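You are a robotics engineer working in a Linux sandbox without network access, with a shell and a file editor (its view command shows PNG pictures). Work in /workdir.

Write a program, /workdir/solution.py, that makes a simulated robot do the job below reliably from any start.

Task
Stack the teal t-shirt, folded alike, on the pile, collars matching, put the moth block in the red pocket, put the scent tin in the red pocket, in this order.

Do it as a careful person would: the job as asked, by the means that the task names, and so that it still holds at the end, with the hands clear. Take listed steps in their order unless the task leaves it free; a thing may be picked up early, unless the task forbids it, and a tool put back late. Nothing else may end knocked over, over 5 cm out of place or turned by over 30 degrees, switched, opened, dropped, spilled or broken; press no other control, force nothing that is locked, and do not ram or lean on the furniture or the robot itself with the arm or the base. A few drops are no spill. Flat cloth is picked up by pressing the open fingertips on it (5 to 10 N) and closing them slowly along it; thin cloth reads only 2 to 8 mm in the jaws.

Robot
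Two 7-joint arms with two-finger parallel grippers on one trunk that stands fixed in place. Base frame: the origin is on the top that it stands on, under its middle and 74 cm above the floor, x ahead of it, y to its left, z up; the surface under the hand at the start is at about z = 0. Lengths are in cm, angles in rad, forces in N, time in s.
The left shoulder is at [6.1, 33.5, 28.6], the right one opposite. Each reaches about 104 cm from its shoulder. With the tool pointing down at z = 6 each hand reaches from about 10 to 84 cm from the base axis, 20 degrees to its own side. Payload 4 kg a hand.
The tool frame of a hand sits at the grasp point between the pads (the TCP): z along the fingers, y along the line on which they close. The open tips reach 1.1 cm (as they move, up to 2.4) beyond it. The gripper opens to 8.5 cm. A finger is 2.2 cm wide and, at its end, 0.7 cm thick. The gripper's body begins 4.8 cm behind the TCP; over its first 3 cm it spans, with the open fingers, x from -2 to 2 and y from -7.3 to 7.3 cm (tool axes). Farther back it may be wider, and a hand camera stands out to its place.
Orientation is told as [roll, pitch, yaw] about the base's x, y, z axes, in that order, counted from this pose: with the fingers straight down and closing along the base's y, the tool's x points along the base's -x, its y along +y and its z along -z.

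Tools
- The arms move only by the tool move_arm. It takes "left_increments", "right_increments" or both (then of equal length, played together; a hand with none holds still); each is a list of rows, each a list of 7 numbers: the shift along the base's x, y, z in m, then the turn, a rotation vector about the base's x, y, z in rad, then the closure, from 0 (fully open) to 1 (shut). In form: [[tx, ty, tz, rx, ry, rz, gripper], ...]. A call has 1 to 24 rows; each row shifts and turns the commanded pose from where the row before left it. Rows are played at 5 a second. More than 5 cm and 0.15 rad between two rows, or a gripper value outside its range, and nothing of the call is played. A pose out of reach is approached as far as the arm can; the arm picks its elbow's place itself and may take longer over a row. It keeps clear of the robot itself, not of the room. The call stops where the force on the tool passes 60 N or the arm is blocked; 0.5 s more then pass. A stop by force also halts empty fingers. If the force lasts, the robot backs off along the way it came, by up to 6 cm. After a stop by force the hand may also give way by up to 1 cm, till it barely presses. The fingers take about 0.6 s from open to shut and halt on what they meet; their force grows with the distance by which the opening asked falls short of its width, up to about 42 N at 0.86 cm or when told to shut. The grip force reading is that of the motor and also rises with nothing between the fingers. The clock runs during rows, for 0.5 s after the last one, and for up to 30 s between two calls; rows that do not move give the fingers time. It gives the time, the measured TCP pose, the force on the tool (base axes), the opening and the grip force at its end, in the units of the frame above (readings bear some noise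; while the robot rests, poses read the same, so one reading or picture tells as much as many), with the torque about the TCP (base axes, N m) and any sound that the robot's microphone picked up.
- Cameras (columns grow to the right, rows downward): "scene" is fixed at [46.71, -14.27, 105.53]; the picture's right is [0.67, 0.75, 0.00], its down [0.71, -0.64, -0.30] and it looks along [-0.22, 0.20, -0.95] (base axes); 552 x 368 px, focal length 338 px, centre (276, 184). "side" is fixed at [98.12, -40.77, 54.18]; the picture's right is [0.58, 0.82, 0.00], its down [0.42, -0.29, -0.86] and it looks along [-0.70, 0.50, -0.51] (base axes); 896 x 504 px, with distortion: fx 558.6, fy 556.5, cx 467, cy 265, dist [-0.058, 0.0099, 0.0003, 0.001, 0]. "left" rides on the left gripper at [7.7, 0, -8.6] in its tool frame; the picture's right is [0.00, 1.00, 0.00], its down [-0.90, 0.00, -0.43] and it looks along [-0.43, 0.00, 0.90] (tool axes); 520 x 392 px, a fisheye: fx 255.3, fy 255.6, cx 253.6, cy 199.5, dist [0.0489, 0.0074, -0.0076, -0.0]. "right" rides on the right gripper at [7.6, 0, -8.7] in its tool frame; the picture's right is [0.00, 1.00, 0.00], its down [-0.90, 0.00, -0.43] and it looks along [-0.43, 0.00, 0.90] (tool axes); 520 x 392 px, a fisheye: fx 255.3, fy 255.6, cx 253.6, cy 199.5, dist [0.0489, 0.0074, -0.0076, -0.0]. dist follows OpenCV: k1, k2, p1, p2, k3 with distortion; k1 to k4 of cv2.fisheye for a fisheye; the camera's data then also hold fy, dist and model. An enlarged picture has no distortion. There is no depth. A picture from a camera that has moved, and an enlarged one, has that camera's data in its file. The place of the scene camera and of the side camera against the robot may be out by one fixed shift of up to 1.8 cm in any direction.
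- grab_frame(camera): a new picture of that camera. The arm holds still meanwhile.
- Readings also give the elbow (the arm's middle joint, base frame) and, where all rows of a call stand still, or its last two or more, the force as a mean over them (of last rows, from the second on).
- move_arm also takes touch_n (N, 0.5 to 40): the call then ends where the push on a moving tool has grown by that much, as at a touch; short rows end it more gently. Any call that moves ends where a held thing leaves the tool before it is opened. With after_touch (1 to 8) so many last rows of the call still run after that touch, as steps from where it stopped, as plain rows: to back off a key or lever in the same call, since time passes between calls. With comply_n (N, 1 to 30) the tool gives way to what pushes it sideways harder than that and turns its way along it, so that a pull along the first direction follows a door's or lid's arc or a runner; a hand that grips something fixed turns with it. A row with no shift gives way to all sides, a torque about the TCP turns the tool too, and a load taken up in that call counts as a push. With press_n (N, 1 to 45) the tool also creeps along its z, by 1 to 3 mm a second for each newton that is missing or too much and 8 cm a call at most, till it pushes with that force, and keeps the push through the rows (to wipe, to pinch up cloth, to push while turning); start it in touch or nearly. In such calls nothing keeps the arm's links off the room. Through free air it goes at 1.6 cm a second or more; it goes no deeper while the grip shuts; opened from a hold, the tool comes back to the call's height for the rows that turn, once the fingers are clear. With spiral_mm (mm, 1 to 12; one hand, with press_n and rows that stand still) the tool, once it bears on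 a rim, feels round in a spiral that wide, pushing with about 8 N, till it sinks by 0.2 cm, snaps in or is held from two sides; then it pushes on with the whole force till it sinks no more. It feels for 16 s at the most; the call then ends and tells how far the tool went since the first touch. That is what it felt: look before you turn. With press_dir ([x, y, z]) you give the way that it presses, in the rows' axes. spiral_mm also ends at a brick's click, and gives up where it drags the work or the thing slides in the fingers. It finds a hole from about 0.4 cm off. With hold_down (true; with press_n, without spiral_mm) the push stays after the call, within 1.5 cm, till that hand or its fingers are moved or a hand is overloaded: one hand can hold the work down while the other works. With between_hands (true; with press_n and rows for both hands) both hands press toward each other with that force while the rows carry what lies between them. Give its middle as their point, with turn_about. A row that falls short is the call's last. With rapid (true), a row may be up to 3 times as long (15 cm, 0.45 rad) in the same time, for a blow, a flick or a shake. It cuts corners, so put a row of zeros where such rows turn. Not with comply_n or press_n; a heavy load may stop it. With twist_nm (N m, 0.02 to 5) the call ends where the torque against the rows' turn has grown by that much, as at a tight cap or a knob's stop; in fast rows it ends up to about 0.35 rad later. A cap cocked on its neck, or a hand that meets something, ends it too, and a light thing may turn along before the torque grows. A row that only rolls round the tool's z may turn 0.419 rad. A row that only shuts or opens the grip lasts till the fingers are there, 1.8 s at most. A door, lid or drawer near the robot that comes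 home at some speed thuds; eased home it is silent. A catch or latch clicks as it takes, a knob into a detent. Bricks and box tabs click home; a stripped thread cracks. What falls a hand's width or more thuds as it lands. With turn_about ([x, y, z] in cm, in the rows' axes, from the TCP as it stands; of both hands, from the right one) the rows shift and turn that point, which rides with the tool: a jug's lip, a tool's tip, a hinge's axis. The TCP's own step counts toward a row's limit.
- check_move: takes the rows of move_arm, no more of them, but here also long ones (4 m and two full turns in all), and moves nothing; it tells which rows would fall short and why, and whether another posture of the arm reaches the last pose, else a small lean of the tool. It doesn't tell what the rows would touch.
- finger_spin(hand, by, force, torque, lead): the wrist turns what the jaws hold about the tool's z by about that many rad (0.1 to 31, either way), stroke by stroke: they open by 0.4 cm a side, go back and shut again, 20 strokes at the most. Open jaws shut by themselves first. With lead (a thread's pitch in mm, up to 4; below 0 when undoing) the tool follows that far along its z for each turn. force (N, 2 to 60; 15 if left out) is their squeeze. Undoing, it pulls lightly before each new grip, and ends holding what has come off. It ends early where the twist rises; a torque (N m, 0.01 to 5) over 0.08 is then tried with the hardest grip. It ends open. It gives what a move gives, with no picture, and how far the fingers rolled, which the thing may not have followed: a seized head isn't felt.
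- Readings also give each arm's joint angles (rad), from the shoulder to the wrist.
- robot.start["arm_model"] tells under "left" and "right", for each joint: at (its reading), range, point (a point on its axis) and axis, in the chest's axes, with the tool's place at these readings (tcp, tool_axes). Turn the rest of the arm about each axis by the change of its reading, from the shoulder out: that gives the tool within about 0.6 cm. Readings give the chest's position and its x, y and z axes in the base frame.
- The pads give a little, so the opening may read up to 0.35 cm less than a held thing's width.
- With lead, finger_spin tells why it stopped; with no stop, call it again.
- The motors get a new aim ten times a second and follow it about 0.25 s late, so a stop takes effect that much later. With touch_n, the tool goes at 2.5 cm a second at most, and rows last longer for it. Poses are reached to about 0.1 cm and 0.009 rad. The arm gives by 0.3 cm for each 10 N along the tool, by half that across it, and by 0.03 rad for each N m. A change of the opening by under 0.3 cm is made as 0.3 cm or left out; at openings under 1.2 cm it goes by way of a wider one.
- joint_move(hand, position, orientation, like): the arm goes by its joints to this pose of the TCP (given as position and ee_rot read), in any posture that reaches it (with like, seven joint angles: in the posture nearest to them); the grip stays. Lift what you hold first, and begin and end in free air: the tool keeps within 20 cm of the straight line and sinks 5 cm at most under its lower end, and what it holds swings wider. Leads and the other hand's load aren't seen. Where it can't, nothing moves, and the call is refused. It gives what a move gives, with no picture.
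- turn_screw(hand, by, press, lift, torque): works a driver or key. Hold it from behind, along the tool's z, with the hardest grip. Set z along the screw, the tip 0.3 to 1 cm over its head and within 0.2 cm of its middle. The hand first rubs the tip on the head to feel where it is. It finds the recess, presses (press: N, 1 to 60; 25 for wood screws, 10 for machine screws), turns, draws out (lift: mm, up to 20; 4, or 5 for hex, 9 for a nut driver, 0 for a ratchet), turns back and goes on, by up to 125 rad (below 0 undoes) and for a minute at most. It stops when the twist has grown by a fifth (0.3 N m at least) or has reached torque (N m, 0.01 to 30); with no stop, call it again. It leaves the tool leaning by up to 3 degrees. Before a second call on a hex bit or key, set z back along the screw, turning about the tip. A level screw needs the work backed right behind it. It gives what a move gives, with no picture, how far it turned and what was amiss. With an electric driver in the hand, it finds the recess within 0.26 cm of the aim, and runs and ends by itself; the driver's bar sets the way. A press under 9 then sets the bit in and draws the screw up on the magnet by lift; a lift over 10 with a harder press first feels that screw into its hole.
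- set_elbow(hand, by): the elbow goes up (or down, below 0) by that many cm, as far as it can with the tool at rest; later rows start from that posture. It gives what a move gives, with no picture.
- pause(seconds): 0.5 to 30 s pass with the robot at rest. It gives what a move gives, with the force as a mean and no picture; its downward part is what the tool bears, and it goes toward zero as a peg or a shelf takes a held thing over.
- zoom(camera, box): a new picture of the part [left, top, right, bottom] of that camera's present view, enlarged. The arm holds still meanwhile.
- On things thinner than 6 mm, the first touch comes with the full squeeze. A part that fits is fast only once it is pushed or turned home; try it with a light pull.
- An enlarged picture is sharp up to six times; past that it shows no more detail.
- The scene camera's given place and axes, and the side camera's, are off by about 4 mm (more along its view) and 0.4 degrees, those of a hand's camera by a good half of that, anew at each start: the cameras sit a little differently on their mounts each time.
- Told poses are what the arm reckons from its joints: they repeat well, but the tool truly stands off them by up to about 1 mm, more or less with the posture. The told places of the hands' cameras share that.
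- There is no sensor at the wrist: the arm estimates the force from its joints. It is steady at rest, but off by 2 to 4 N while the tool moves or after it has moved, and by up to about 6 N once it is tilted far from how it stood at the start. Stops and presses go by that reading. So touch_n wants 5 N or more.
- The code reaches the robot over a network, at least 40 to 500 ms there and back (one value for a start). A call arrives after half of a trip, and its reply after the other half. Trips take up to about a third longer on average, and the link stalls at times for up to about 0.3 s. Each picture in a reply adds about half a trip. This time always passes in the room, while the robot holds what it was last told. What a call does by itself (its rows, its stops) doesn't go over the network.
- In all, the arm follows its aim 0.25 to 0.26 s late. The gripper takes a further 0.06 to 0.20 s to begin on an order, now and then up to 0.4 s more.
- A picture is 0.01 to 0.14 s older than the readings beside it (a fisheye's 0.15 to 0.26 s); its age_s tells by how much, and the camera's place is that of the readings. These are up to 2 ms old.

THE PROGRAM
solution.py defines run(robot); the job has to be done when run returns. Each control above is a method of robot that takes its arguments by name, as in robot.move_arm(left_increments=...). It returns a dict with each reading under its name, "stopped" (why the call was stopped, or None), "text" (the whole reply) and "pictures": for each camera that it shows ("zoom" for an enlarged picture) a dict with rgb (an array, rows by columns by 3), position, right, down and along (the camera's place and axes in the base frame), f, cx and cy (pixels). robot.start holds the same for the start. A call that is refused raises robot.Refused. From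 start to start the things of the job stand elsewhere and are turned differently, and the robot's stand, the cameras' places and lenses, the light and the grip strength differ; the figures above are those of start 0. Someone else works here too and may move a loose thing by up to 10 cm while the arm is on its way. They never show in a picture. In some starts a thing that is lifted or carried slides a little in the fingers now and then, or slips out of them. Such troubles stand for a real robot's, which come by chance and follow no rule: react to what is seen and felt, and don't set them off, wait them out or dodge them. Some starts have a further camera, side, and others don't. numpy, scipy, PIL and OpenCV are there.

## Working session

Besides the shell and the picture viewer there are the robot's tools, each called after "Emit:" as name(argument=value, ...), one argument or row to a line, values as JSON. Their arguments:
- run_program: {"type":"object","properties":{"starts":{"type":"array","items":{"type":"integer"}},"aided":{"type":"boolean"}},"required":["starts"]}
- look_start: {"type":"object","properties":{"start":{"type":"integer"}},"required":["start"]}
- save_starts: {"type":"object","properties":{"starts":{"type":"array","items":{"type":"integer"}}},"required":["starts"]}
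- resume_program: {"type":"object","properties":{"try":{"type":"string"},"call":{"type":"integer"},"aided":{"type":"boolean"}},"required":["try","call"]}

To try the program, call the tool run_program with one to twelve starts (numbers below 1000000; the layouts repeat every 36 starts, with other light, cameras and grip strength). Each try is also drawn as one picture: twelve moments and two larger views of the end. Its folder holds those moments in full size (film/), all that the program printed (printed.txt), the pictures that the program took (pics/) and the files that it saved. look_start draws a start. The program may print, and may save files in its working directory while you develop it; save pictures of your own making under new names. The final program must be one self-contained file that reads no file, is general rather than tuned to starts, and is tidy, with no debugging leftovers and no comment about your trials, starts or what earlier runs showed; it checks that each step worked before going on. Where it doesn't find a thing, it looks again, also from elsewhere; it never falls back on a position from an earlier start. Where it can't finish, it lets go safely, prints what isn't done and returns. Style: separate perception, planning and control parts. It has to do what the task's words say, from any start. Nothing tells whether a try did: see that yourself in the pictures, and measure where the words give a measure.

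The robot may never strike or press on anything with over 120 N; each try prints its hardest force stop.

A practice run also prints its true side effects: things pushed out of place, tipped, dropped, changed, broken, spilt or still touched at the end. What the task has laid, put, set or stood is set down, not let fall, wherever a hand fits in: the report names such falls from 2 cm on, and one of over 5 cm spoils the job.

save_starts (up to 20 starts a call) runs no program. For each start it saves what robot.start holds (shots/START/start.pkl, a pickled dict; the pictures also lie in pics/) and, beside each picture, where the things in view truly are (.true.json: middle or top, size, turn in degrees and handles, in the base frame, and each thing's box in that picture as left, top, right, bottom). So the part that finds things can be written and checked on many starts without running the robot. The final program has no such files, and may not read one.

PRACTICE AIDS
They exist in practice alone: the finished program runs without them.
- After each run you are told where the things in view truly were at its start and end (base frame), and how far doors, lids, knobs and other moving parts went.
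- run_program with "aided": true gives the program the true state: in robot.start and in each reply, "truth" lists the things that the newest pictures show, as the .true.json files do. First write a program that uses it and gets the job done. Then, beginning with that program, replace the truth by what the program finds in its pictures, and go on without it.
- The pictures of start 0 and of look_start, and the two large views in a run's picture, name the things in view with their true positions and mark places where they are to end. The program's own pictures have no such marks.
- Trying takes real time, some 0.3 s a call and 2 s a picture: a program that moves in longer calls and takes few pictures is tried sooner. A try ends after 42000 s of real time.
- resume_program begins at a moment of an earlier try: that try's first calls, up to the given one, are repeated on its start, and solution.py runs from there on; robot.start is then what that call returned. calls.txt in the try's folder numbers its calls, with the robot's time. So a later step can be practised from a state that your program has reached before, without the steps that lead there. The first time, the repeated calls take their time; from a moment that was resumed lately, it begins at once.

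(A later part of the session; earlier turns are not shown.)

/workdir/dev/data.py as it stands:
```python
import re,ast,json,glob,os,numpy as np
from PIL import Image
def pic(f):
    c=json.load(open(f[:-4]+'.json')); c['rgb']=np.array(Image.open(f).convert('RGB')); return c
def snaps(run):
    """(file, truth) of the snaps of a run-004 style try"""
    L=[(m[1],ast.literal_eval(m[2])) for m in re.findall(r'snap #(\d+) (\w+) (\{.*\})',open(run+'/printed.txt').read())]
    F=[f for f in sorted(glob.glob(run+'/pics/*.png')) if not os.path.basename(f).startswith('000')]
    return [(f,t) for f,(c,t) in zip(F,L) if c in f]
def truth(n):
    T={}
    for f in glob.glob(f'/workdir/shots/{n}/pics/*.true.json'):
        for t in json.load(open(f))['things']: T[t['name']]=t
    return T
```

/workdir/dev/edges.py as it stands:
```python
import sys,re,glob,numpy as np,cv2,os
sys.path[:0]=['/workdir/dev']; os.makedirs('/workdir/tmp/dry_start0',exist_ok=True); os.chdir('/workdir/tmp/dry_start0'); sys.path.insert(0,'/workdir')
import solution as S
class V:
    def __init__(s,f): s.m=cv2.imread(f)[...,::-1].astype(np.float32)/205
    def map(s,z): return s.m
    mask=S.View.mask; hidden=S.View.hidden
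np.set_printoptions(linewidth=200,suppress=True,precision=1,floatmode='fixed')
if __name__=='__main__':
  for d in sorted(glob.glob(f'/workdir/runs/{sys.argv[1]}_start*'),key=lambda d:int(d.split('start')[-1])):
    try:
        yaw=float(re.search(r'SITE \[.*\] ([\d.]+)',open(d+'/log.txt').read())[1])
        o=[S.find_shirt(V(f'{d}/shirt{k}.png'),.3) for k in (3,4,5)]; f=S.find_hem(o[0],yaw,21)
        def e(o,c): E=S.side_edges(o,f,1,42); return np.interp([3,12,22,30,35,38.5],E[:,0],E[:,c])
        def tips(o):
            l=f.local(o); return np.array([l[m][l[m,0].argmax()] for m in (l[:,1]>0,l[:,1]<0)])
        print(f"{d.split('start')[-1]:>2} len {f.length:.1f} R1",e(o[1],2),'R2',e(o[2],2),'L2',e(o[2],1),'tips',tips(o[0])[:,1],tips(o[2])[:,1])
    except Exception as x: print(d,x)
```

```bash
cd /workdir; cat src/3_control.py
```

```text
# -------------------------------------------------------------------------------- control

class Arms:
    """Moves the two hands through poses and reads what they feel and see."""

    def __init__(self, robot):
        self.robot = robot
        self.reading = robot.start
        self.gap = {hand: self.width(hand) for hand in HANDS}
        self.pinched = {}

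    def width(self, hand):
        return self.reading[f'{hand}_grip_width']

    def pose(self, hand):
        rotation = Rotation.from_euler('xyz', self.reading[f'{hand}_ee_rot'])
        fingers = rotation.apply([0, 0, -1])
        lean = fingers[:2] / np.sinc(np.arccos(np.clip(-fingers[2], -1, 1)) / np.pi)
        tip = np.array(self.reading[f'{hand}_position']) + TCP_TO_TIP * fingers
        heading = angle((leaning(lean).inv() * rotation).apply([-1, 0, 0]))
        by_wrist = bearing(hand, tip[:2]) - SIDE[hand] * self.reading[f'{hand}_joint angles'][6]
        return Pose(tip[:2], tip[2], by_wrist + wrap(heading - by_wrist), lean, self.gap[hand])

    def poses(self):
        return {hand: self.pose(hand) for hand in HANDS}

    def look(self, hand):
        return View(self.robot.grab_frame(camera=hand)['pictures'][hand])

    def swing(self, hand, pose):
        """Takes an empty hand through free air to a pose, with its elbow up."""
        out = bearing(hand, pose.xy - WRIST_TO_TIP * pose.lean)
        posture = [-SIDE[hand] * out, 0.4, 0, 1.6, 0, 0.9, -SIDE[hand] * (pose.heading - out)]
        try:
            self.reading = self.robot.joint_move(hand=hand, position=pose.tcp.tolist(),
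                                                 orientation=pose.rotation.as_euler('xyz').tolist(),
                                                 like=[float(joint) for joint in posture])
        except self.robot.Refused:
            self.follow({hand: pose})

    @staticmethod
    def rows_between(start, goal, step, count):
        """Equally many rows for each hand, at least `count` and none longer than `step`."""
        while True:
            rows = {}
            for hand in start:
                path = [start[hand].towards(goal[hand], share) for share in np.linspace(0, 1, count + 1)]
                rows[hand] = np.array([[*(b.tcp - a.tcp) / 100, *(b.rotation * a.rotation.inv()).as_rotvec(),
                                        np.clip(1 - b.gap / FULL_GAP, 0, 1)] for a, b in zip(path, path[1:])])
            every = np.vstack(list(rows.values()))
            turning = max(abs(goal[hand].heading - start[hand].heading) for hand in start) / count
            excess = max(norm(every[:, :3]).max() * 100 / step, norm(every[:, 3:6]).max() / 0.148, turning)
            if excess <= 1:
                return rows
            count = max(count + 1, int(count * excess))

    def follow(self, *stops, step=4.9, counts=(), **options):
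        """Moves one or both hands through stops; `counts` are the least rows for the first legs."""
        now = {hand: self.pose(hand) for hand in stops[0]}
        rows = {hand: [] for hand in now}
        for index, stop in enumerate(stops):
            leg = self.rows_between(now, stop, step, counts[index] if index < len(counts) else 1)
            for hand in rows:
                rows[hand] += leg[hand].tolist()
            now = stop
        for first in range(0, len(next(iter(rows.values()))), 24):
            self.reading = self.robot.move_arm(
                **{f'{hand}_increments': rows[hand][first:first + 24] for hand in rows}, **options)
            self.gap.update({hand: pose.gap for hand, pose in now.items()})
            if self.reading['stopped']:
                if 'touch_n' not in options:
                    raise Trouble(f'a move was stopped: {self.reading["stopped"]}')
                return

    def miss(self, goals):
        """How far the hands are from where they should be."""
        return max(norm(self.pose(hand).tcp - goal.tcp) for hand, goal in goals.items())

    def rise(self, z, hands=HANDS):
        low = {hand: reaching(hand, self.pose(hand).but(z=z)) for hand in hands if self.pose(hand).z < z - 1}
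        if low:
            self.follow(low)

    def holds_cloth(self, hand):
        return self.gap[hand] == 0 and self.width(hand) > 0.08

    def pinch(self, pinches, surface):
        """Lowers the open fingertips onto the cloth and shuts them along it under a light push."""
        empty = pinches
        for attempt in range(3):
            down = {hand: pinch.pose.moved(0.3 * attempt * pinch.slide).but(
                z=surface + 0.7 + 1.1 * np.sin(norm(pinch.pose.lean))) for hand, pinch in empty.items()}
            if attempt:
                self.follow({hand: self.pose(hand).moved(rise=3.0) for hand in down},
                            {hand: pose.moved(rise=3.0) for hand, pose in down.items()})
            self.follow(down)
            if self.miss(down) > 1.2:
                raise Trouble('the hands did not get to the cloth')
            now = {hand: self.pose(hand) for hand in empty}
            shut = {hand: now[hand].moved(pinch.slide, gap=0.0) for hand, pinch in empty.items()}
            self.follow(now, shut, counts=(4, 5), press_n=7)
            self.pinched = {hand: self.pose(hand) for hand in pinches}
            empty = {hand: pinch for hand, pinch in pinches.items() if not self.holds_cloth(hand)}
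            if not empty:
                return self.pinched
        raise Trouble('the fingers caught no cloth')

    def carry(self, stops, **options):
        self.follow(*stops, **options)
        for hand in stops[0]:
            if not self.holds_cloth(hand):
                raise Trouble(f'the {hand} hand has lost the cloth')

    def stretch(self, limit):
        """Draws the hands apart in small steps till the cloth between them is taut."""
        pulls = []
        while len(pulls) < 2 or pulls[-1] < min(pulls) + 1.5 or pulls[-1] < 2.0:
            _, facing, span = stance(self.poses())
            if span > limit:
                return
            leftward = perp(unit(facing))
            self.carry([{hand: reaching(hand, pose.moved(0.4 * SIDE[hand] * leftward))
                         for hand, pose in self.poses().items()}])
            pulls.append(np.mean([-SIDE[hand] * (self.reading[f'{hand}_ft_force'][:2] @ leftward) for hand in HANDS]))

    def release(self, paths):
        self.follow(*(dict(zip(paths, poses)) for poses in zip(*paths.values())), counts=(3, 2))

    def let_go(self):
        """Lowers whatever the hands still hold, opens them and lifts them clear."""
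        for hand in HANDS:
            pose = self.pose(hand)
            if pose.gap < self.width(hand) - 0.08 and pose.z > 2.5:
                self.follow({hand: reaching(hand, pose.but(z=1.0))}, touch_n=10)
        self.follow({hand: pose.but(gap=min(max(self.width(hand) + 1.5, 5.0), FULL_GAP))
                     for hand, pose in self.poses().items()}, counts=(3,))
        self.rise(16)
```

```bash
cd /workdir; cat src/4_job.py
```

```text
# -------------------------------------------------------------------------------- the job

class Job:
    """Looks, decides what comes next, has it done, and looks again."""

    LOOKOUTS = ((31, -28), (50, -35), (28, -52), (24, -12), (48, -12), (50, -56))

    def __init__(self, robot):
        self.arms = Arms(robot)
        self.table = self.pile = self.pocket = None
        self.shirt_at = np.array([44.0, 32.0])
        self.flat = None
        self.is_untouched = True
        self.loose_side = np.zeros(2)
        self.times_laid = self.thin_grips = self.trails_due = self.times_shaken = 0
        self.has_seemed_moved = False
        self.places, self.stowed = {}, {}
        self.shortcomings = []

    def park(self, hand, out=36):
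        rest = look_pose(hand, (38, SIDE[hand] * out), 36.0)
        if self.arms.miss({hand: rest}) > 12:
            self.arms.rise(12, [hand])
            self.arms.swing(hand, rest)

    def look_down(self, hand, xy, z=44.0):
        """A picture from above a place, with the other hand out of the way."""
        self.arms.rise(12)
        self.park(OTHER[hand])
        if self.arms.width(hand) < FULL_GAP - 0.5:
            self.arms.follow({hand: self.arms.pose(hand).moved(rise=1.0, gap=FULL_GAP)})
        self.arms.swing(hand, look_pose(hand, xy, z))
        return self.arms.look(hand)

    # the scene

    def on_table(self, point):
        return point[0] < self.table.far and self.pile.distance(point) > 2 and self.pocket.distance(point) > 1

    def survey(self):
        views = []
        for lookout in self.LOOKOUTS:
            views.append(self.look_down('right', lookout))
            self.pocket = find_pocket(views[-1])
            self.pile = find_pile(views[-1])
            if self.pile and self.pocket:
                break
        else:
            raise Trouble('the pile and the red pocket were not found')
        views.append(self.look_down('right', self.pile.at(0, 4), 38.0))
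        self.update_tray(views[-1])
        far = find_table_edge(views[-1], 0)
        view = self.look_down('left', self.shirt_at)
        self.table = Table(max(far, find_table_edge(view, 0)), find_table_edge(view, 1), [])
        outline = find_shirt(view, 0.3)
        if outline is not None:
            self.shirt_at = outline.mean(0)
        for item in (BLOCK, TIN):
            found = (find_item(view, item, DISH_FLOOR, self.on_table) for view in views)
            self.places[item] = next((place for place in found if place), None) or self.locate(item)
        self.table.obstacles = self.obstacles()

    def update_tray(self, view):
        self.pocket = find_pocket(view) or self.pocket
        self.pile = find_pile(view) or self.pile
        if abs(self.pile.yaw - self.pocket.yaw) < 0.08:
            self.pile.yaw = self.pocket.yaw

    def obstacles(self):
        block, tin = (self.places[item].origin for item in (BLOCK, TIN))
        return [Frame((block + tin) / 2, angle(tin - block), *DISH_SIZE),
                Frame(self.pocket.at(0, -TRAY_SIZE[1] / 2 + POCKET_SIZE[1] / 2 + 0.75), self.pocket.yaw, *TRAY_SIZE),
                Frame(SHOULDER['left'][:2], 0.0, 11, 11), Frame(np.array([2.0, 0.0]), 0.0, 11, 10)]

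    # the shirt

    def see_shirt(self):
        """A view from right above the shirt, and its outline."""
        for spot in (None, None, (44, 30), (40, 0), (40, -30), (30, 40), None):
            aim = self.shirt_at if spot is None else np.array(spot, float)
            view = self.look_down('left' if aim[1] > -10 else 'right', aim)
            outline = find_shirt(view, 0.3)
            if outline is not None:
                self.shirt_at = (outline.min(0) + outline.max(0)) / 2
                is_heap = np.ptp(outline, axis=0).max() < 32
                if view.sees_whole(outline, 0.3) and norm(self.shirt_at - aim) < (4 if is_heap else 12):
                    return view, outline
        raise Trouble('the teal t-shirt was not found')

    def take_cloth(self, pinches, outline, surface=0.0, hover=6.0):
        """Goes to both pinches, makes sure that the cloth has not been moved meanwhile, and takes it."""
        above = {hand: reaching(hand, pinch.pose.but(z=hover)) for hand, pinch in pinches.items()}
        for hand, pose in above.items():
            crossing = np.clip(-SIDE[hand] * pose.xy[1] - 12, 0, 14)
            self.arms.swing(hand, reaching(hand, pose.moved([0, SIDE[hand] * crossing], 8.0)))
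        self.arms.follow(above, counts=(3,))
        is_there = [still_there(self.arms.look(hand), outline, pinches[hand].pose.xy, surface + 0.3) for hand in HANDS]
        if not all(is_there) and not self.has_seemed_moved:
            self.has_seemed_moved = True
            raise Trouble('the shirt seems to have been moved')
        self.has_seemed_moved = False
        return self.arms.pinch(pinches, surface)

    def drop_at_end(self, hands, way):
        """Lets go of the shirt where it has been drawn to, leftward (way 1) or rightward."""
        self.arms.release({hand: [self.arms.pose(hand).moved(rise=rise, gap=7.0) for rise in (0, 7)] for hand in hands})
        self.forget_shape(choose_lane(self.table) + [0, 22])
        self.loose_side = np.array([0, -way])

    def forget_shape(self, shirt_at):
        self.shirt_at, self.flat, self.is_untouched = shirt_at, None, False
        self.loose_side, self.times_laid, self.thin_grips = np.zeros(2), 0, 0

    def open_up(self, outline):
        """Shakes the shirt out by two corners; a folded or tangled one is first trailed out by its loose end."""
        right, left = find_corners(outline, self.loose_side)
        room = self.table.room(np.array([right.at(2), left.at(2)])).min()
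        if self.trails_due or room < 3.5 or norm(left.origin - right.origin) < 21:
            self.fetch(plan_single_pinch(outline, self.table, self.loose_side))
            self.trails_due, self.times_shaken = max(self.trails_due - 1, 0), 0
        else:
            self.shake_out(outline, plan_corner_pinches(right, left))
            self.times_shaken += 1
            self.trails_due = 2 * (self.times_shaken == 3)

    def shake_out(self, outline, pinches):
        """Hangs the shirt from two corners (in a heap that is untouched, its cuffs) and lays it along the lane."""
        held = self.take_cloth(pinches, outline, hover=10.0)
        span, z = (CUFF_SPAN, 36) if self.is_untouched else (min(stance(held)[2] - 1, 44), 42)
        self.arms.carry(plan_hoist(held, choose_lane(self.table), span, z))
        if not self.is_untouched:
            self.arms.stretch(46)
        self.hook('hoisted')
        self.arms.carry(plan_drag(self.arms.poses(), 33 if self.is_untouched else 41))
        self.drop_at_end(HANDS, 1)

    def fetch(self, pinches):
        """Takes the shirt with one hand, feeling for how high it lies, and trails it out."""
        (hand, pinch), = pinches.items()
        self.park(OTHER[hand], 56)
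        self.arms.swing(hand, reaching(hand, pinch.pose.but(z=14.0)))
        self.arms.follow({hand: pinch.pose}, touch_n=8)
        self.arms.pinch(pinches, max(self.arms.pose(hand).z - 0.5, 0.0))
        self.trail_out(hand)

    def trail_out(self, hand):
        self.park(OTHER[hand], 56)
        self.arms.carry(plan_trail(hand, self.arms.pose(hand), self.table))
        self.drop_at_end([hand], 1)

    def turn_over(self, outline, hem):
        held = self.take_cloth(plan_hem_pinches(outline, hem), outline)
        self.arms.carry(plan_hoist(held, choose_lane(self.table) + [-3, 43], stance(held)[2] + 1, 45))
        self.arms.carry(plan_drag(self.arms.poses(), -41))
        self.drop_at_end(HANDS, -1)

    def lay_flat(self, outline, hem):
        site = choose_folding_site(self.table)
        held = self.take_cloth(plan_hem_pinches(outline, hem), outline)
        lift, lay = plan_lay_flat(held, hem, site)
        self.arms.carry(lift)
        self.hook('hem up')
        self.arms.carry(lay)
        self.arms.release({hand: sweeping(hand, pose, -site.along, 2.5) for hand, pose in self.arms.poses().items()})
        self.shirt_at = site.at(SHIRT_LENGTH / 2)
        self.flat = site
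        self.times_laid += 1

    def fold_side(self, outline, shirt, side):
        held = self.take_cloth(plan_side_pinches(outline, shirt, side), outline)
        self.trails_due = 2
        self.arms.carry(plan_side_fold(held, shirt, side), step=3.5)
        now, way = self.arms.poses(), -side * shirt.across
        sweeps = {'right': 1.5, 'left': 3.0} if side > 0 else {'right': 3.0, 'left': 5.0}
        self.arms.release({hand: sweeping(hand, now[hand], way, sweeps[hand]) for hand in HANDS})

    def double(self, outline, strip):
        self.hook('strip')
        held = self.take_cloth(plan_shoulder_pinches(outline, strip), outline, surface=0.4)
        stops = plan_doubling(held, strip)
        self.arms.carry(stops[:1], step=3.5)
        self.shirt_at = strip.at(8)
        self.arms.carry(stops[1:], step=3.5)
        self.arms.release({hand: sweeping(hand, pose, -unit(strip.yaw - SIDE[hand] * SLANT), 2.5)
                           for hand, pose in self.arms.poses().items()})

    def take_packet(self, outline, packet):
        """Lifts the packet by its fold; if the fingers hold no more than its outer layers, puts it back."""
        held = self.take_cloth(plan_fold_pinches(outline, packet, TUNE['fold_bite'] + 0.4 * self.thin_grips), outline, surface=0.4)
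        lift = plan_packet_lift(held, packet)
        self.arms.carry(lift[:1], step=4.0)
        if min(self.arms.width(hand) for hand in HANDS) < TUNE.pop('least', 0.4) and self.thin_grips < 2:
            self.thin_grips += 1
            self.arms.follow({hand: pose.moved(0.5 * packet.along, 1.0) for hand, pose in held.items()})
            self.release_fold(packet)
            raise Trouble('the fingers caught only some layers of the fold')
        return held, lift[1:]

    def release_fold(self, frame):
        self.arms.release({hand: plan_fold_release(hand, pose, frame) for hand, pose in self.arms.poses().items()})

    def transfer(self, outline, packet):
        self.hook('packet')
        self.update_tray(self.look_down('right', self.pile.at(0, 4), 38.0))
        held, lift = self.take_packet(outline, packet)
        before_pile = plan_stacking(held, packet, self.pile)[0]
        self.arms.carry(lift + [before_pile], step=4.0)
        self.hook('hanging')
        self.follow_pocket(find_pocket_by_end(self.arms.look('right'), self.pocket.yaw))
        self.arms.carry(plan_stacking(held, packet, self.pile), step=2.5)
        self.hook('laid')
        self.release_fold(self.pile)
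        self.forget_shape(self.pile.origin)

    def pat_down(self):
        self.hook('stacked')
        self.park('left')
        pats = plan_pats(self.pile)
        self.arms.swing('right', pats[0].moved(rise=4.0))
        self.arms.follow(*({'right': pose} for pose in pats))
        self.hook('patted')

    def take_off_pile(self, view):
        outline = find_shirt(view, PILE_TOP + 0.8)
        if outline is not None:
            self.fetch(plan_collar_pinch(outline, self.pile))

    def follow_pocket(self, pocket):
        """If the pocket has plainly been moved, the pile on the same tray has gone with it."""
        if pocket and 2.5 < norm(pocket.origin - self.pocket.origin) < 14:
            self.pile = replace(self.pile, origin=pocket.at(*self.pocket.local(self.pile.origin)), yaw=pocket.yaw)
            self.pocket = pocket

    def put_shirt_down(self):
        """After a mishap: cloth that is still held high goes back to where it was taken, or is trailed out."""
        arms = self.arms
        holding = [hand for hand in HANDS if arms.holds_cloth(hand)]
        if any(arms.pose(hand).z > 7 for hand in holding):
            if arms.miss({hand: arms.pinched[hand] for hand in holding}) < 20:
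                arms.follow({hand: arms.pinched[hand].moved(rise=0.5) for hand in holding})
            elif len(holding) == 1:
                self.trail_out(holding[0])
                self.trails_due = max(self.trails_due, 1)
        arms.let_go()

    def hook(self, name):
        pass

    def advance_shirt(self):
        """Does the step that the shirt's present shape calls for; true once it has been stacked."""
        view, outline = self.see_shirt()
        shirt = self.flat and find_hem(outline, self.flat.yaw, 21)
        if shirt and shirt.length > SHIRT_LENGTH - 4:
            if shirt.width > 29 and print_area(view, outline, 0.3) > 15:
                self.turn_over(outline, shirt)
                return False
            if shirt.width > 29:
                self.flat = shirt
                self.fold_side(outline, shirt, -1)
                return False
            if shirt.width > PILE_WIDTH + 2.3 and self.flat.width:
                self.fold_side(outline, replace(self.flat, origin=shirt.at(0, (shirt.width - self.flat.width) / 2)), 1)
                return False
            strip = find_hem(outline, shirt.yaw, 36)
            if strip and -4.5 < strip.width - PILE_WIDTH < 2.3:
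                self.double(outline, strip)
                return False
        packet = self.flat and find_packet(outline, self.flat.yaw)
        if packet and abs(packet.length - PILE_LENGTH) < 4 and -4.5 < packet.width - PILE_WIDTH < 3:
            self.transfer(outline, packet)
            return True
        for yaw in np.arange(1.6, -4.6, -0.4):
            hem = find_hem(outline, yaw, 13)
            if hem and 26 < hem.width < 35 and self.times_laid < 2:
                self.lay_flat(outline, hem)
                return False
        self.open_up(outline)
        return False

    def fold_and_stack(self, on_pile):
        """Works on the shirt till it lies on the pile; `on_pile` is a view of it if it has to come off first."""
        mishaps = 0
        for _ in range(24):
            try:
                if mishaps:
                    self.put_shirt_down()
                elif on_pile:
                    self.take_off_pile(on_pile)
                on_pile = None
                if mishaps == 4:
                    self.forget_shape(self.shirt_at)
                if self.advance_shirt():
                    return
                mishaps = 0
            except Trouble as trouble:
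                print(f'Trying again: {trouble}.')
                mishaps += 1
        raise Trouble('the t-shirt could not be folded')

    def stack_shirt(self):
        view = None
        for _ in range(3):
            self.fold_and_stack(view)
            self.pat_down()
            view = self.look_down('right', self.pile.origin, 34.0)
            self.follow_pocket(find_pocket(view))
            fault = find_fault(view, self.pile)
            if not fault:
                return
            print(f'The t-shirt is not stacked neatly: {fault}.')
        self.shortcomings.append('stacking the teal t-shirt neatly')

    # the block and the tin

    def locate(self, item):
        known = self.places.get(item)
        for spot in ([] if known is None else [known.origin + [4, 0]]) + list(self.LOOKOUTS):
            place = find_item(self.look_down('right', spot, 36.0), item, DISH_FLOOR, self.on_table)
            if place:
                return place
        raise Trouble(f'the {item.name} was not found')

    def pick(self, item):
        """Hovers over the item till it is seen right under the hand, then takes it."""
        arms = self.arms
        for _ in range(4):
            grasp = plan_grasp(item, self.places[item], DISH_FLOOR)
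            hover = reaching('right', grasp.moved(-9 * grasp.lean, 9.0))
            arms.swing('right', hover)
            place = find_item(arms.look('right'), item, DISH_FLOOR, self.on_table)
            is_under = place and norm(place.origin - grasp.xy) < 2.5
            self.places[item] = place or self.locate(item)
            if is_under:
                break
        else:
            raise Trouble(f'the {item.name} does not keep its place')
        grasp = plan_grasp(item, place, DISH_FLOOR)
        arms.follow({'right': grasp.moved(-3.5 * grasp.lean, 3.5)})
        arms.follow({'right': grasp}, touch_n=10)
        if arms.miss({'right': grasp}) > 0.6:
            raise Trouble(f'the fingers did not get round the {item.name}')
        arms.follow({'right': grasp.but(gap=item.length - 0.75)}, counts=(3,))
        self.check_held(item)
        return grasp.but(gap=item.length - 0.75)

    def check_held(self, item):
        if abs(self.arms.width('right') - item.length) > 0.5:
            raise Trouble(f'the {item.name} is not in the hand')

    def is_in_pocket(self, item):
        view = self.look_down('right', self.pocket.origin, 26.0)
        self.pocket = find_pocket(view) or self.pocket
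        place = find_item(view, item, POCKET_FLOOR, lambda point: self.pocket.distance(point) < 0)
        if place:
            self.stowed[item] = place.origin
        return place is not None

    def deliver(self, item, held):
        """Sets the held item on the pocket's floor, at another spot if something is in the way."""
        arms = self.arms
        for attempt, station in enumerate(choose_stations(self.pocket, self.stowed.values())):
            way, down = plan_delivery(held, DISH_FLOOR, self.pocket, self.pile, station)
            if attempt:
                way = [arms.pose('right').but(z=way[-1].z), way[-1]]
            arms.follow(*({'right': pose} for pose in way), step=3.5)
            self.check_held(item)
            arms.follow({'right': down}, touch_n=9)
            if arms.miss({'right': down}) < 1.4:
                opened = arms.pose('right').but(gap=item.length + 1.5)
                arms.follow({'right': opened}, {'right': opened.moved(-6 * opened.lean, 6.0)}, counts=(3,))
                return
        raise Trouble(f'the {item.name} did not get into the pocket')

    def stow(self, item):
        for _ in range(5):
            if self.is_in_pocket(item):
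                return
            try:
                self.deliver(item, self.pick(item))
            except Trouble as trouble:
                print(f'Trying again: {trouble}.')
                self.arms.let_go()
        if not self.is_in_pocket(item):
            raise Trouble(f'the {item.name} was not seen in the pocket')


def run(robot):
    job = Job(robot)
    steps = [('finding the things', job.survey),
             ('stacking the teal t-shirt on the pile', job.stack_shirt),
             ('putting the moth block in the red pocket', lambda: job.stow(BLOCK)),
             ('putting the scent tin in the red pocket', lambda: job.stow(TIN))]
    for index, (_, step) in enumerate(steps):
        try:
            step()
        except (Trouble, robot.Refused) as trouble:
            print(f'Stopped: {trouble}.')
            job.shortcomings += [name for name, _ in steps[index:]]
            job.arms.let_go()
            break
    print(f'Not done: {"; ".join(job.shortcomings)}.' if job.shortcomings else 'Done.')
```

```bash
cd /workdir; ls dev tmp | head -150; cat dev/v10.py; cat dev/build.py; cat dev/ed.py; cat dev/mockall.sh
```

```text
dev:
build.py
cam.py
data.py
dry3.py
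e2.py
e3.py
ed.py
edges.py
folds.py
hems.py
kin.py
laid.py
lib.py
mock.py
mock2.py
mockall.sh
pinchview.py
prof.py
rep.py
runpics.py
seq.py
sheet.py
steps.py
strips.py
t_items.py
t_per.py
t_pocket.py
tail.py
true.py
v10.py
v5.py
v6.py
v7.py
v8.py
v9.py

tmp:
dry0.txt
dry8.txt
dry9.txt
dry_start0
dry_start1
dry_start10
dry_start11
dry_start12
dry_start13
dry_start14
dry_start15
dry_start16
dry_start17
dry_start18
dry_start19
dry_start2
dry_start3
dry_start4
dry_start5
dry_start6
dry_start7
dry_start8
dry_start9
e10.py
e11.py
e12.py
e13.py
e14.py
e15.py
e6.py
e7.py
e8.py
e9.py
folds0.png
folds1.png
m.png
m1.png
m2.png
m3.png
mock_0.txt
mock_1.txt
mock_10.txt
mock_11.txt
mock_12.txt
mock_13.txt
mock_14.txt
mock_15.txt
mock_16.txt
mock_17.txt
mock_18.txt
mock_19.txt
mock_2.txt
mock_3.txt
mock_4.txt
mock_5.txt
mock_6.txt
mock_7.txt
mock_8.txt
mock_9.txt
per.py
site.py
src_005
src_006
src_007
src_008
src_009
src_010
t.py
_A = dict(redo=True, cap=11500)
_V0 = dict(); _V1 = dict(hemward=(0, 0), fold_lift=1.3)
_V2 = dict(sleeve=(8.4, 9.3), hemward=(1.0, 1.0), hem=(9.1, 9.6), fold_sweep=1.0)
_V3 = dict(sleeve=(9.2, 10.0), hemward=(2.5, 2.0), fold_spread=0.6)
VARIANTS = {3: {**_A, **_V0}, 14: {**_A, **_V0}, 0: {**_A, **_V0},
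            4: {**_A, **_V1}, 13: {**_A, **_V1}, 9: {**_A, **_V1},
            19: {**_A, **_V2}, 16: {**_A, **_V2}, 5: {**_A, **_V2},
            2: {**_A, **_V3}, 17: {**_A, **_V3}, 7: {**_A, **_V3}}
"""build.py final | dev [variants.py]"""
import sys,glob
s=''.join(open(f).read() for f in sorted(glob.glob('/workdir/src/[0-9]_*.py')))
if sys.argv[1]=='dev': s+=open('/workdir/dev/tail.py').read().replace('#VARIANTS#',open(sys.argv[2]).read() if len(sys.argv)>2 else '')
open('/workdir/solution.py','w').write(s)
def sub(p,a,b):
    p='/workdir/'+p; s=open(p).read(); assert s.count(a)>=1,(p,a); open(p,'w').write(s.replace(a,b))
def between(p,a,b,new):
    p='/workdir/'+p; s=open(p).read(); i=s.index(a); j=s.index(b,i); open(p,'w').write(s[:i]+new+s[j:])
cd /workdir; (for i in ${@:-$(seq 0 19)}; do echo $i; done | xargs -P2 -I{} sh -c 'python3 dev/mock2.py {} > tmp/mock_{}.txt 2>&1'); for i in ${@:-$(seq 0 19)}; do cat tmp/mock_$i.txt; done | grep -v "'arms') [12]" | grep -v "mast') [23]" | grep -v -E "RuntimeWarn|dq\*=" | sed 's/misfits.*print 0.0 | //' | cut -c1-700
```

```bash
cd /workdir; cat dev/mock.py; ls dev/*tail* 2>/dev/null; cat dev/true.py dev/prof.py dev/steps.py
```

```text
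"""Kinematic dry run: catches coding errors before a costly try."""
import sys,pickle,json,glob,os,numpy as np
from scipy.spatial.transform import Rotation as Rot
class Mock:
    class Refused(Exception): pass
    def __init__(s,n):
        s.start=pickle.load(open(f'/workdir/shots/{n}/start.pkl','rb')); T={}
        for f in glob.glob(f'/workdir/shots/{n}/pics/*.true.json'):
            for t in json.load(open(f))['things']: T[t['name']]=t
        s.T=T; s.start['truth']=list(T.values()); s.s=dict(s.start); s.s['text']=''
    def fix(s,h):
        R=Rot.from_euler('xyz',s.s[h+'_ee_rot']); p=s.s[h+'_position']; az=np.arctan2(p[1]-(33.5 if h=='left' else -33.5),p[0]-6)
        d=R.apply([0,0,-1]); t=np.arccos(np.clip(-d[2],-1,1)); lean=d[:2]/np.sinc(t/np.pi); x=(Rot.from_rotvec([lean[1],-lean[0],0]).inv()*R).apply([-1,0,0])
        j=(np.arctan2(x[1],x[0])-az)*(-1 if h=='left' else 1); q=list(s.s[h+'_joint angles']); q[6]=q[6]+(j-q[6]+np.pi)%(2*np.pi)-np.pi; s.s[h+'_joint angles']=q
        if abs(q[6])>2.8: print('   MOCK j7',h,q[6])
    def joint_move(s,hand,position,orientation,like=None):
        s.s=dict(s.s); s.s[hand+'_position']=position; s.s[hand+'_ee_rot']=orientation; s.s[hand+'_joint angles']=like; s.fix(hand); return s.s
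    def move_arm(s,**k):
        s.s=dict(s.s); big=3 if k.get('rapid') else 1
        for h in('left','right'):
            rows=k.get(h+'_increments',[]); assert len(rows)<=24
            for r in rows:
                assert np.linalg.norm(r[:3])<=.05*big and np.linalg.norm(r[3:6])<=.15*big and 0<=r[6]<=1,r
                s.s[h+'_position']=list(np.array(s.s[h+'_position'])+np.array(r[:3])*100); s.s[h+'_ee_rot']=list((Rot.from_rotvec(r[3:6])*Rot.from_euler('xyz',s.s[h+'_ee_rot'])).as_euler('xyz')); s.fix(h)
        s.s['clock']+=.5+.2*max(len(k.get(h+'_increments',[])) for h in('left','right')); return s.s
    def grab_frame(s,camera): return dict(s.s,truth=list(s.T.values()),pictures=s.start['pictures'])
dev/tail.py
import sys,json,glob,ast,re; sys.path[:0]=['/workdir','/workdir/dev']
import data, numpy as np
EXTRA={3:([55.4,-38.1],89),4:([52.6,-45.3],81)}
for d in sorted(glob.glob(f'/workdir/runs/{sys.argv[1]}_start*'),key=lambda d:int(d.split('start')[-1])):
    s=int(d.split('start')[-1]); o=data.truth(s%36).get('folded orange t-shirt'); c0,y0=(o['centre'][:2],o['yaw']) if o else EXTRA[s%36]
    y=np.radians(y0-90); R=np.array([[np.cos(y),np.sin(y)],[-np.sin(y),np.cos(y)]]); loc=lambda p:((np.array(p)[...,:2]-c0)@R.T)
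    L=open(d+'/log.txt').read().split('\n'); tab=''; w=[]
    for l in L:
        if "'teal t-shirt': {" in l: t=ast.literal_eval(l[l.index("{'teal"):])['teal t-shirt']
        if l.startswith('PACKET Frame'): tab='x'.join(re.findall(r'(?:length|width)=np.float64\((\d+\.\d)',l))
        if 'carry<take_packet' in l or ('carry<double' in l and ' sim 1.' in l): w+=re.findall(r' w ([\d.]+)',l)
        if l.startswith('MISFITS'):
            m=re.search(r'origin=array\(\[ *([-\d.]+) *, *([-\d.]+) *\]\), yaw=np.float64\(([-\d.e]+)\), length=([\d.]+), width=([\d.]+)',l)
            C=loc(t['corners']); C=C[np.lexsort((C[:,1]>0,C[:,0]>0))]
            print(f'{s:3} {l.split()[1][:4]}',C.round(1).tolist(),f'W {C[1,1]-C[0,1]:.1f} {C[3,1]-C[2,1]:.1f} neck',loc(t['neck']).round(1).tolist(),'lowz',min(c[2] for c in t['corners']+t['own_corners']),
                  *(['| pile err',loc([float(m[1]),float(m[2])]).round(1).tolist(),round(float(m[3])-y,2),round(float(m[4]),1),round(float(m[5]),1),'tab',tab,*w] if 'patted' in l else []))
import sys,re,glob,numpy as np,cv2,os
sys.path[:0]=['/workdir/dev']
from edges import S,V
for d in sorted(glob.glob(f'/workdir/runs/{sys.argv[1]}_start*'),key=lambda d:int(d.split('start')[-1])):
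    L=open(d+'/log.txt').read()
    m=list(re.finditer(r'MISFITS patted Frame\(origin=array\(\[ *([-\d.]+) *, *([-\d.]+) *\]\), yaw=np.float64\(([-\d.e]+)\), length=([\d.]+), width=([\d.]+)',L))
    if not m: continue
    m=m[-1]; p=S.Frame(np.array([float(m[1]),float(m[2])]),*map(float,m.groups()[2:]))
    o=S.find_shirt(V(d+'/patted.png'),5.8); E=S.side_edges(o,p,-10,11); st=[-7,-3.5,0,4,8.5]
    l,r=(np.interp(st,E[:,0],E[:,c]) for c in (1,2)); b=S.bounding_frame(o,p.yaw)
    print(f"{d.split('start')[-1]:>2} W",l-r,'mid',(l+r)/2,f'box {b.length:.1f}x{b.width:.1f} at',p.local(b.origin),f'yaw {b.yaw-p.yaw:.2f} fill {S.area(o)/b.length/b.width:.2f}')
import sys,re,glob,ast
for d in sorted(glob.glob(f'/workdir/runs/{sys.argv[1]}_start*'),key=lambda d:int(d.split('start')[-1])):
    out=[]; T=None; cur=None; t=0
    for l in open(d+'/log.txt'):
        m=re.match(r'#(\d+) \[(\d+)s\] (\S+)',l)
        if m:
            t=int(m[2])
            for w in('take_off_pile','fetch','shake_out','lay_flat','turn_over','fold_side','double','transfer','take_packet','put_shirt_down'):
                if w in m[3].split('<') and not cur: cur=w; out[-1:]=[(out[-1] if out else '')+w[:5]]
        if "'teal t-shirt': {" in l: T=ast.literal_eval(l[l.index("{'teal"):])['teal t-shirt']
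        if l.startswith('SHIRT'): out.append(f"{l.split()[1]}:{int(T['lies_open']*100) if T else ''}%"); cur=None
    print(d.split('start')[-1],' '.join(out),t)
```

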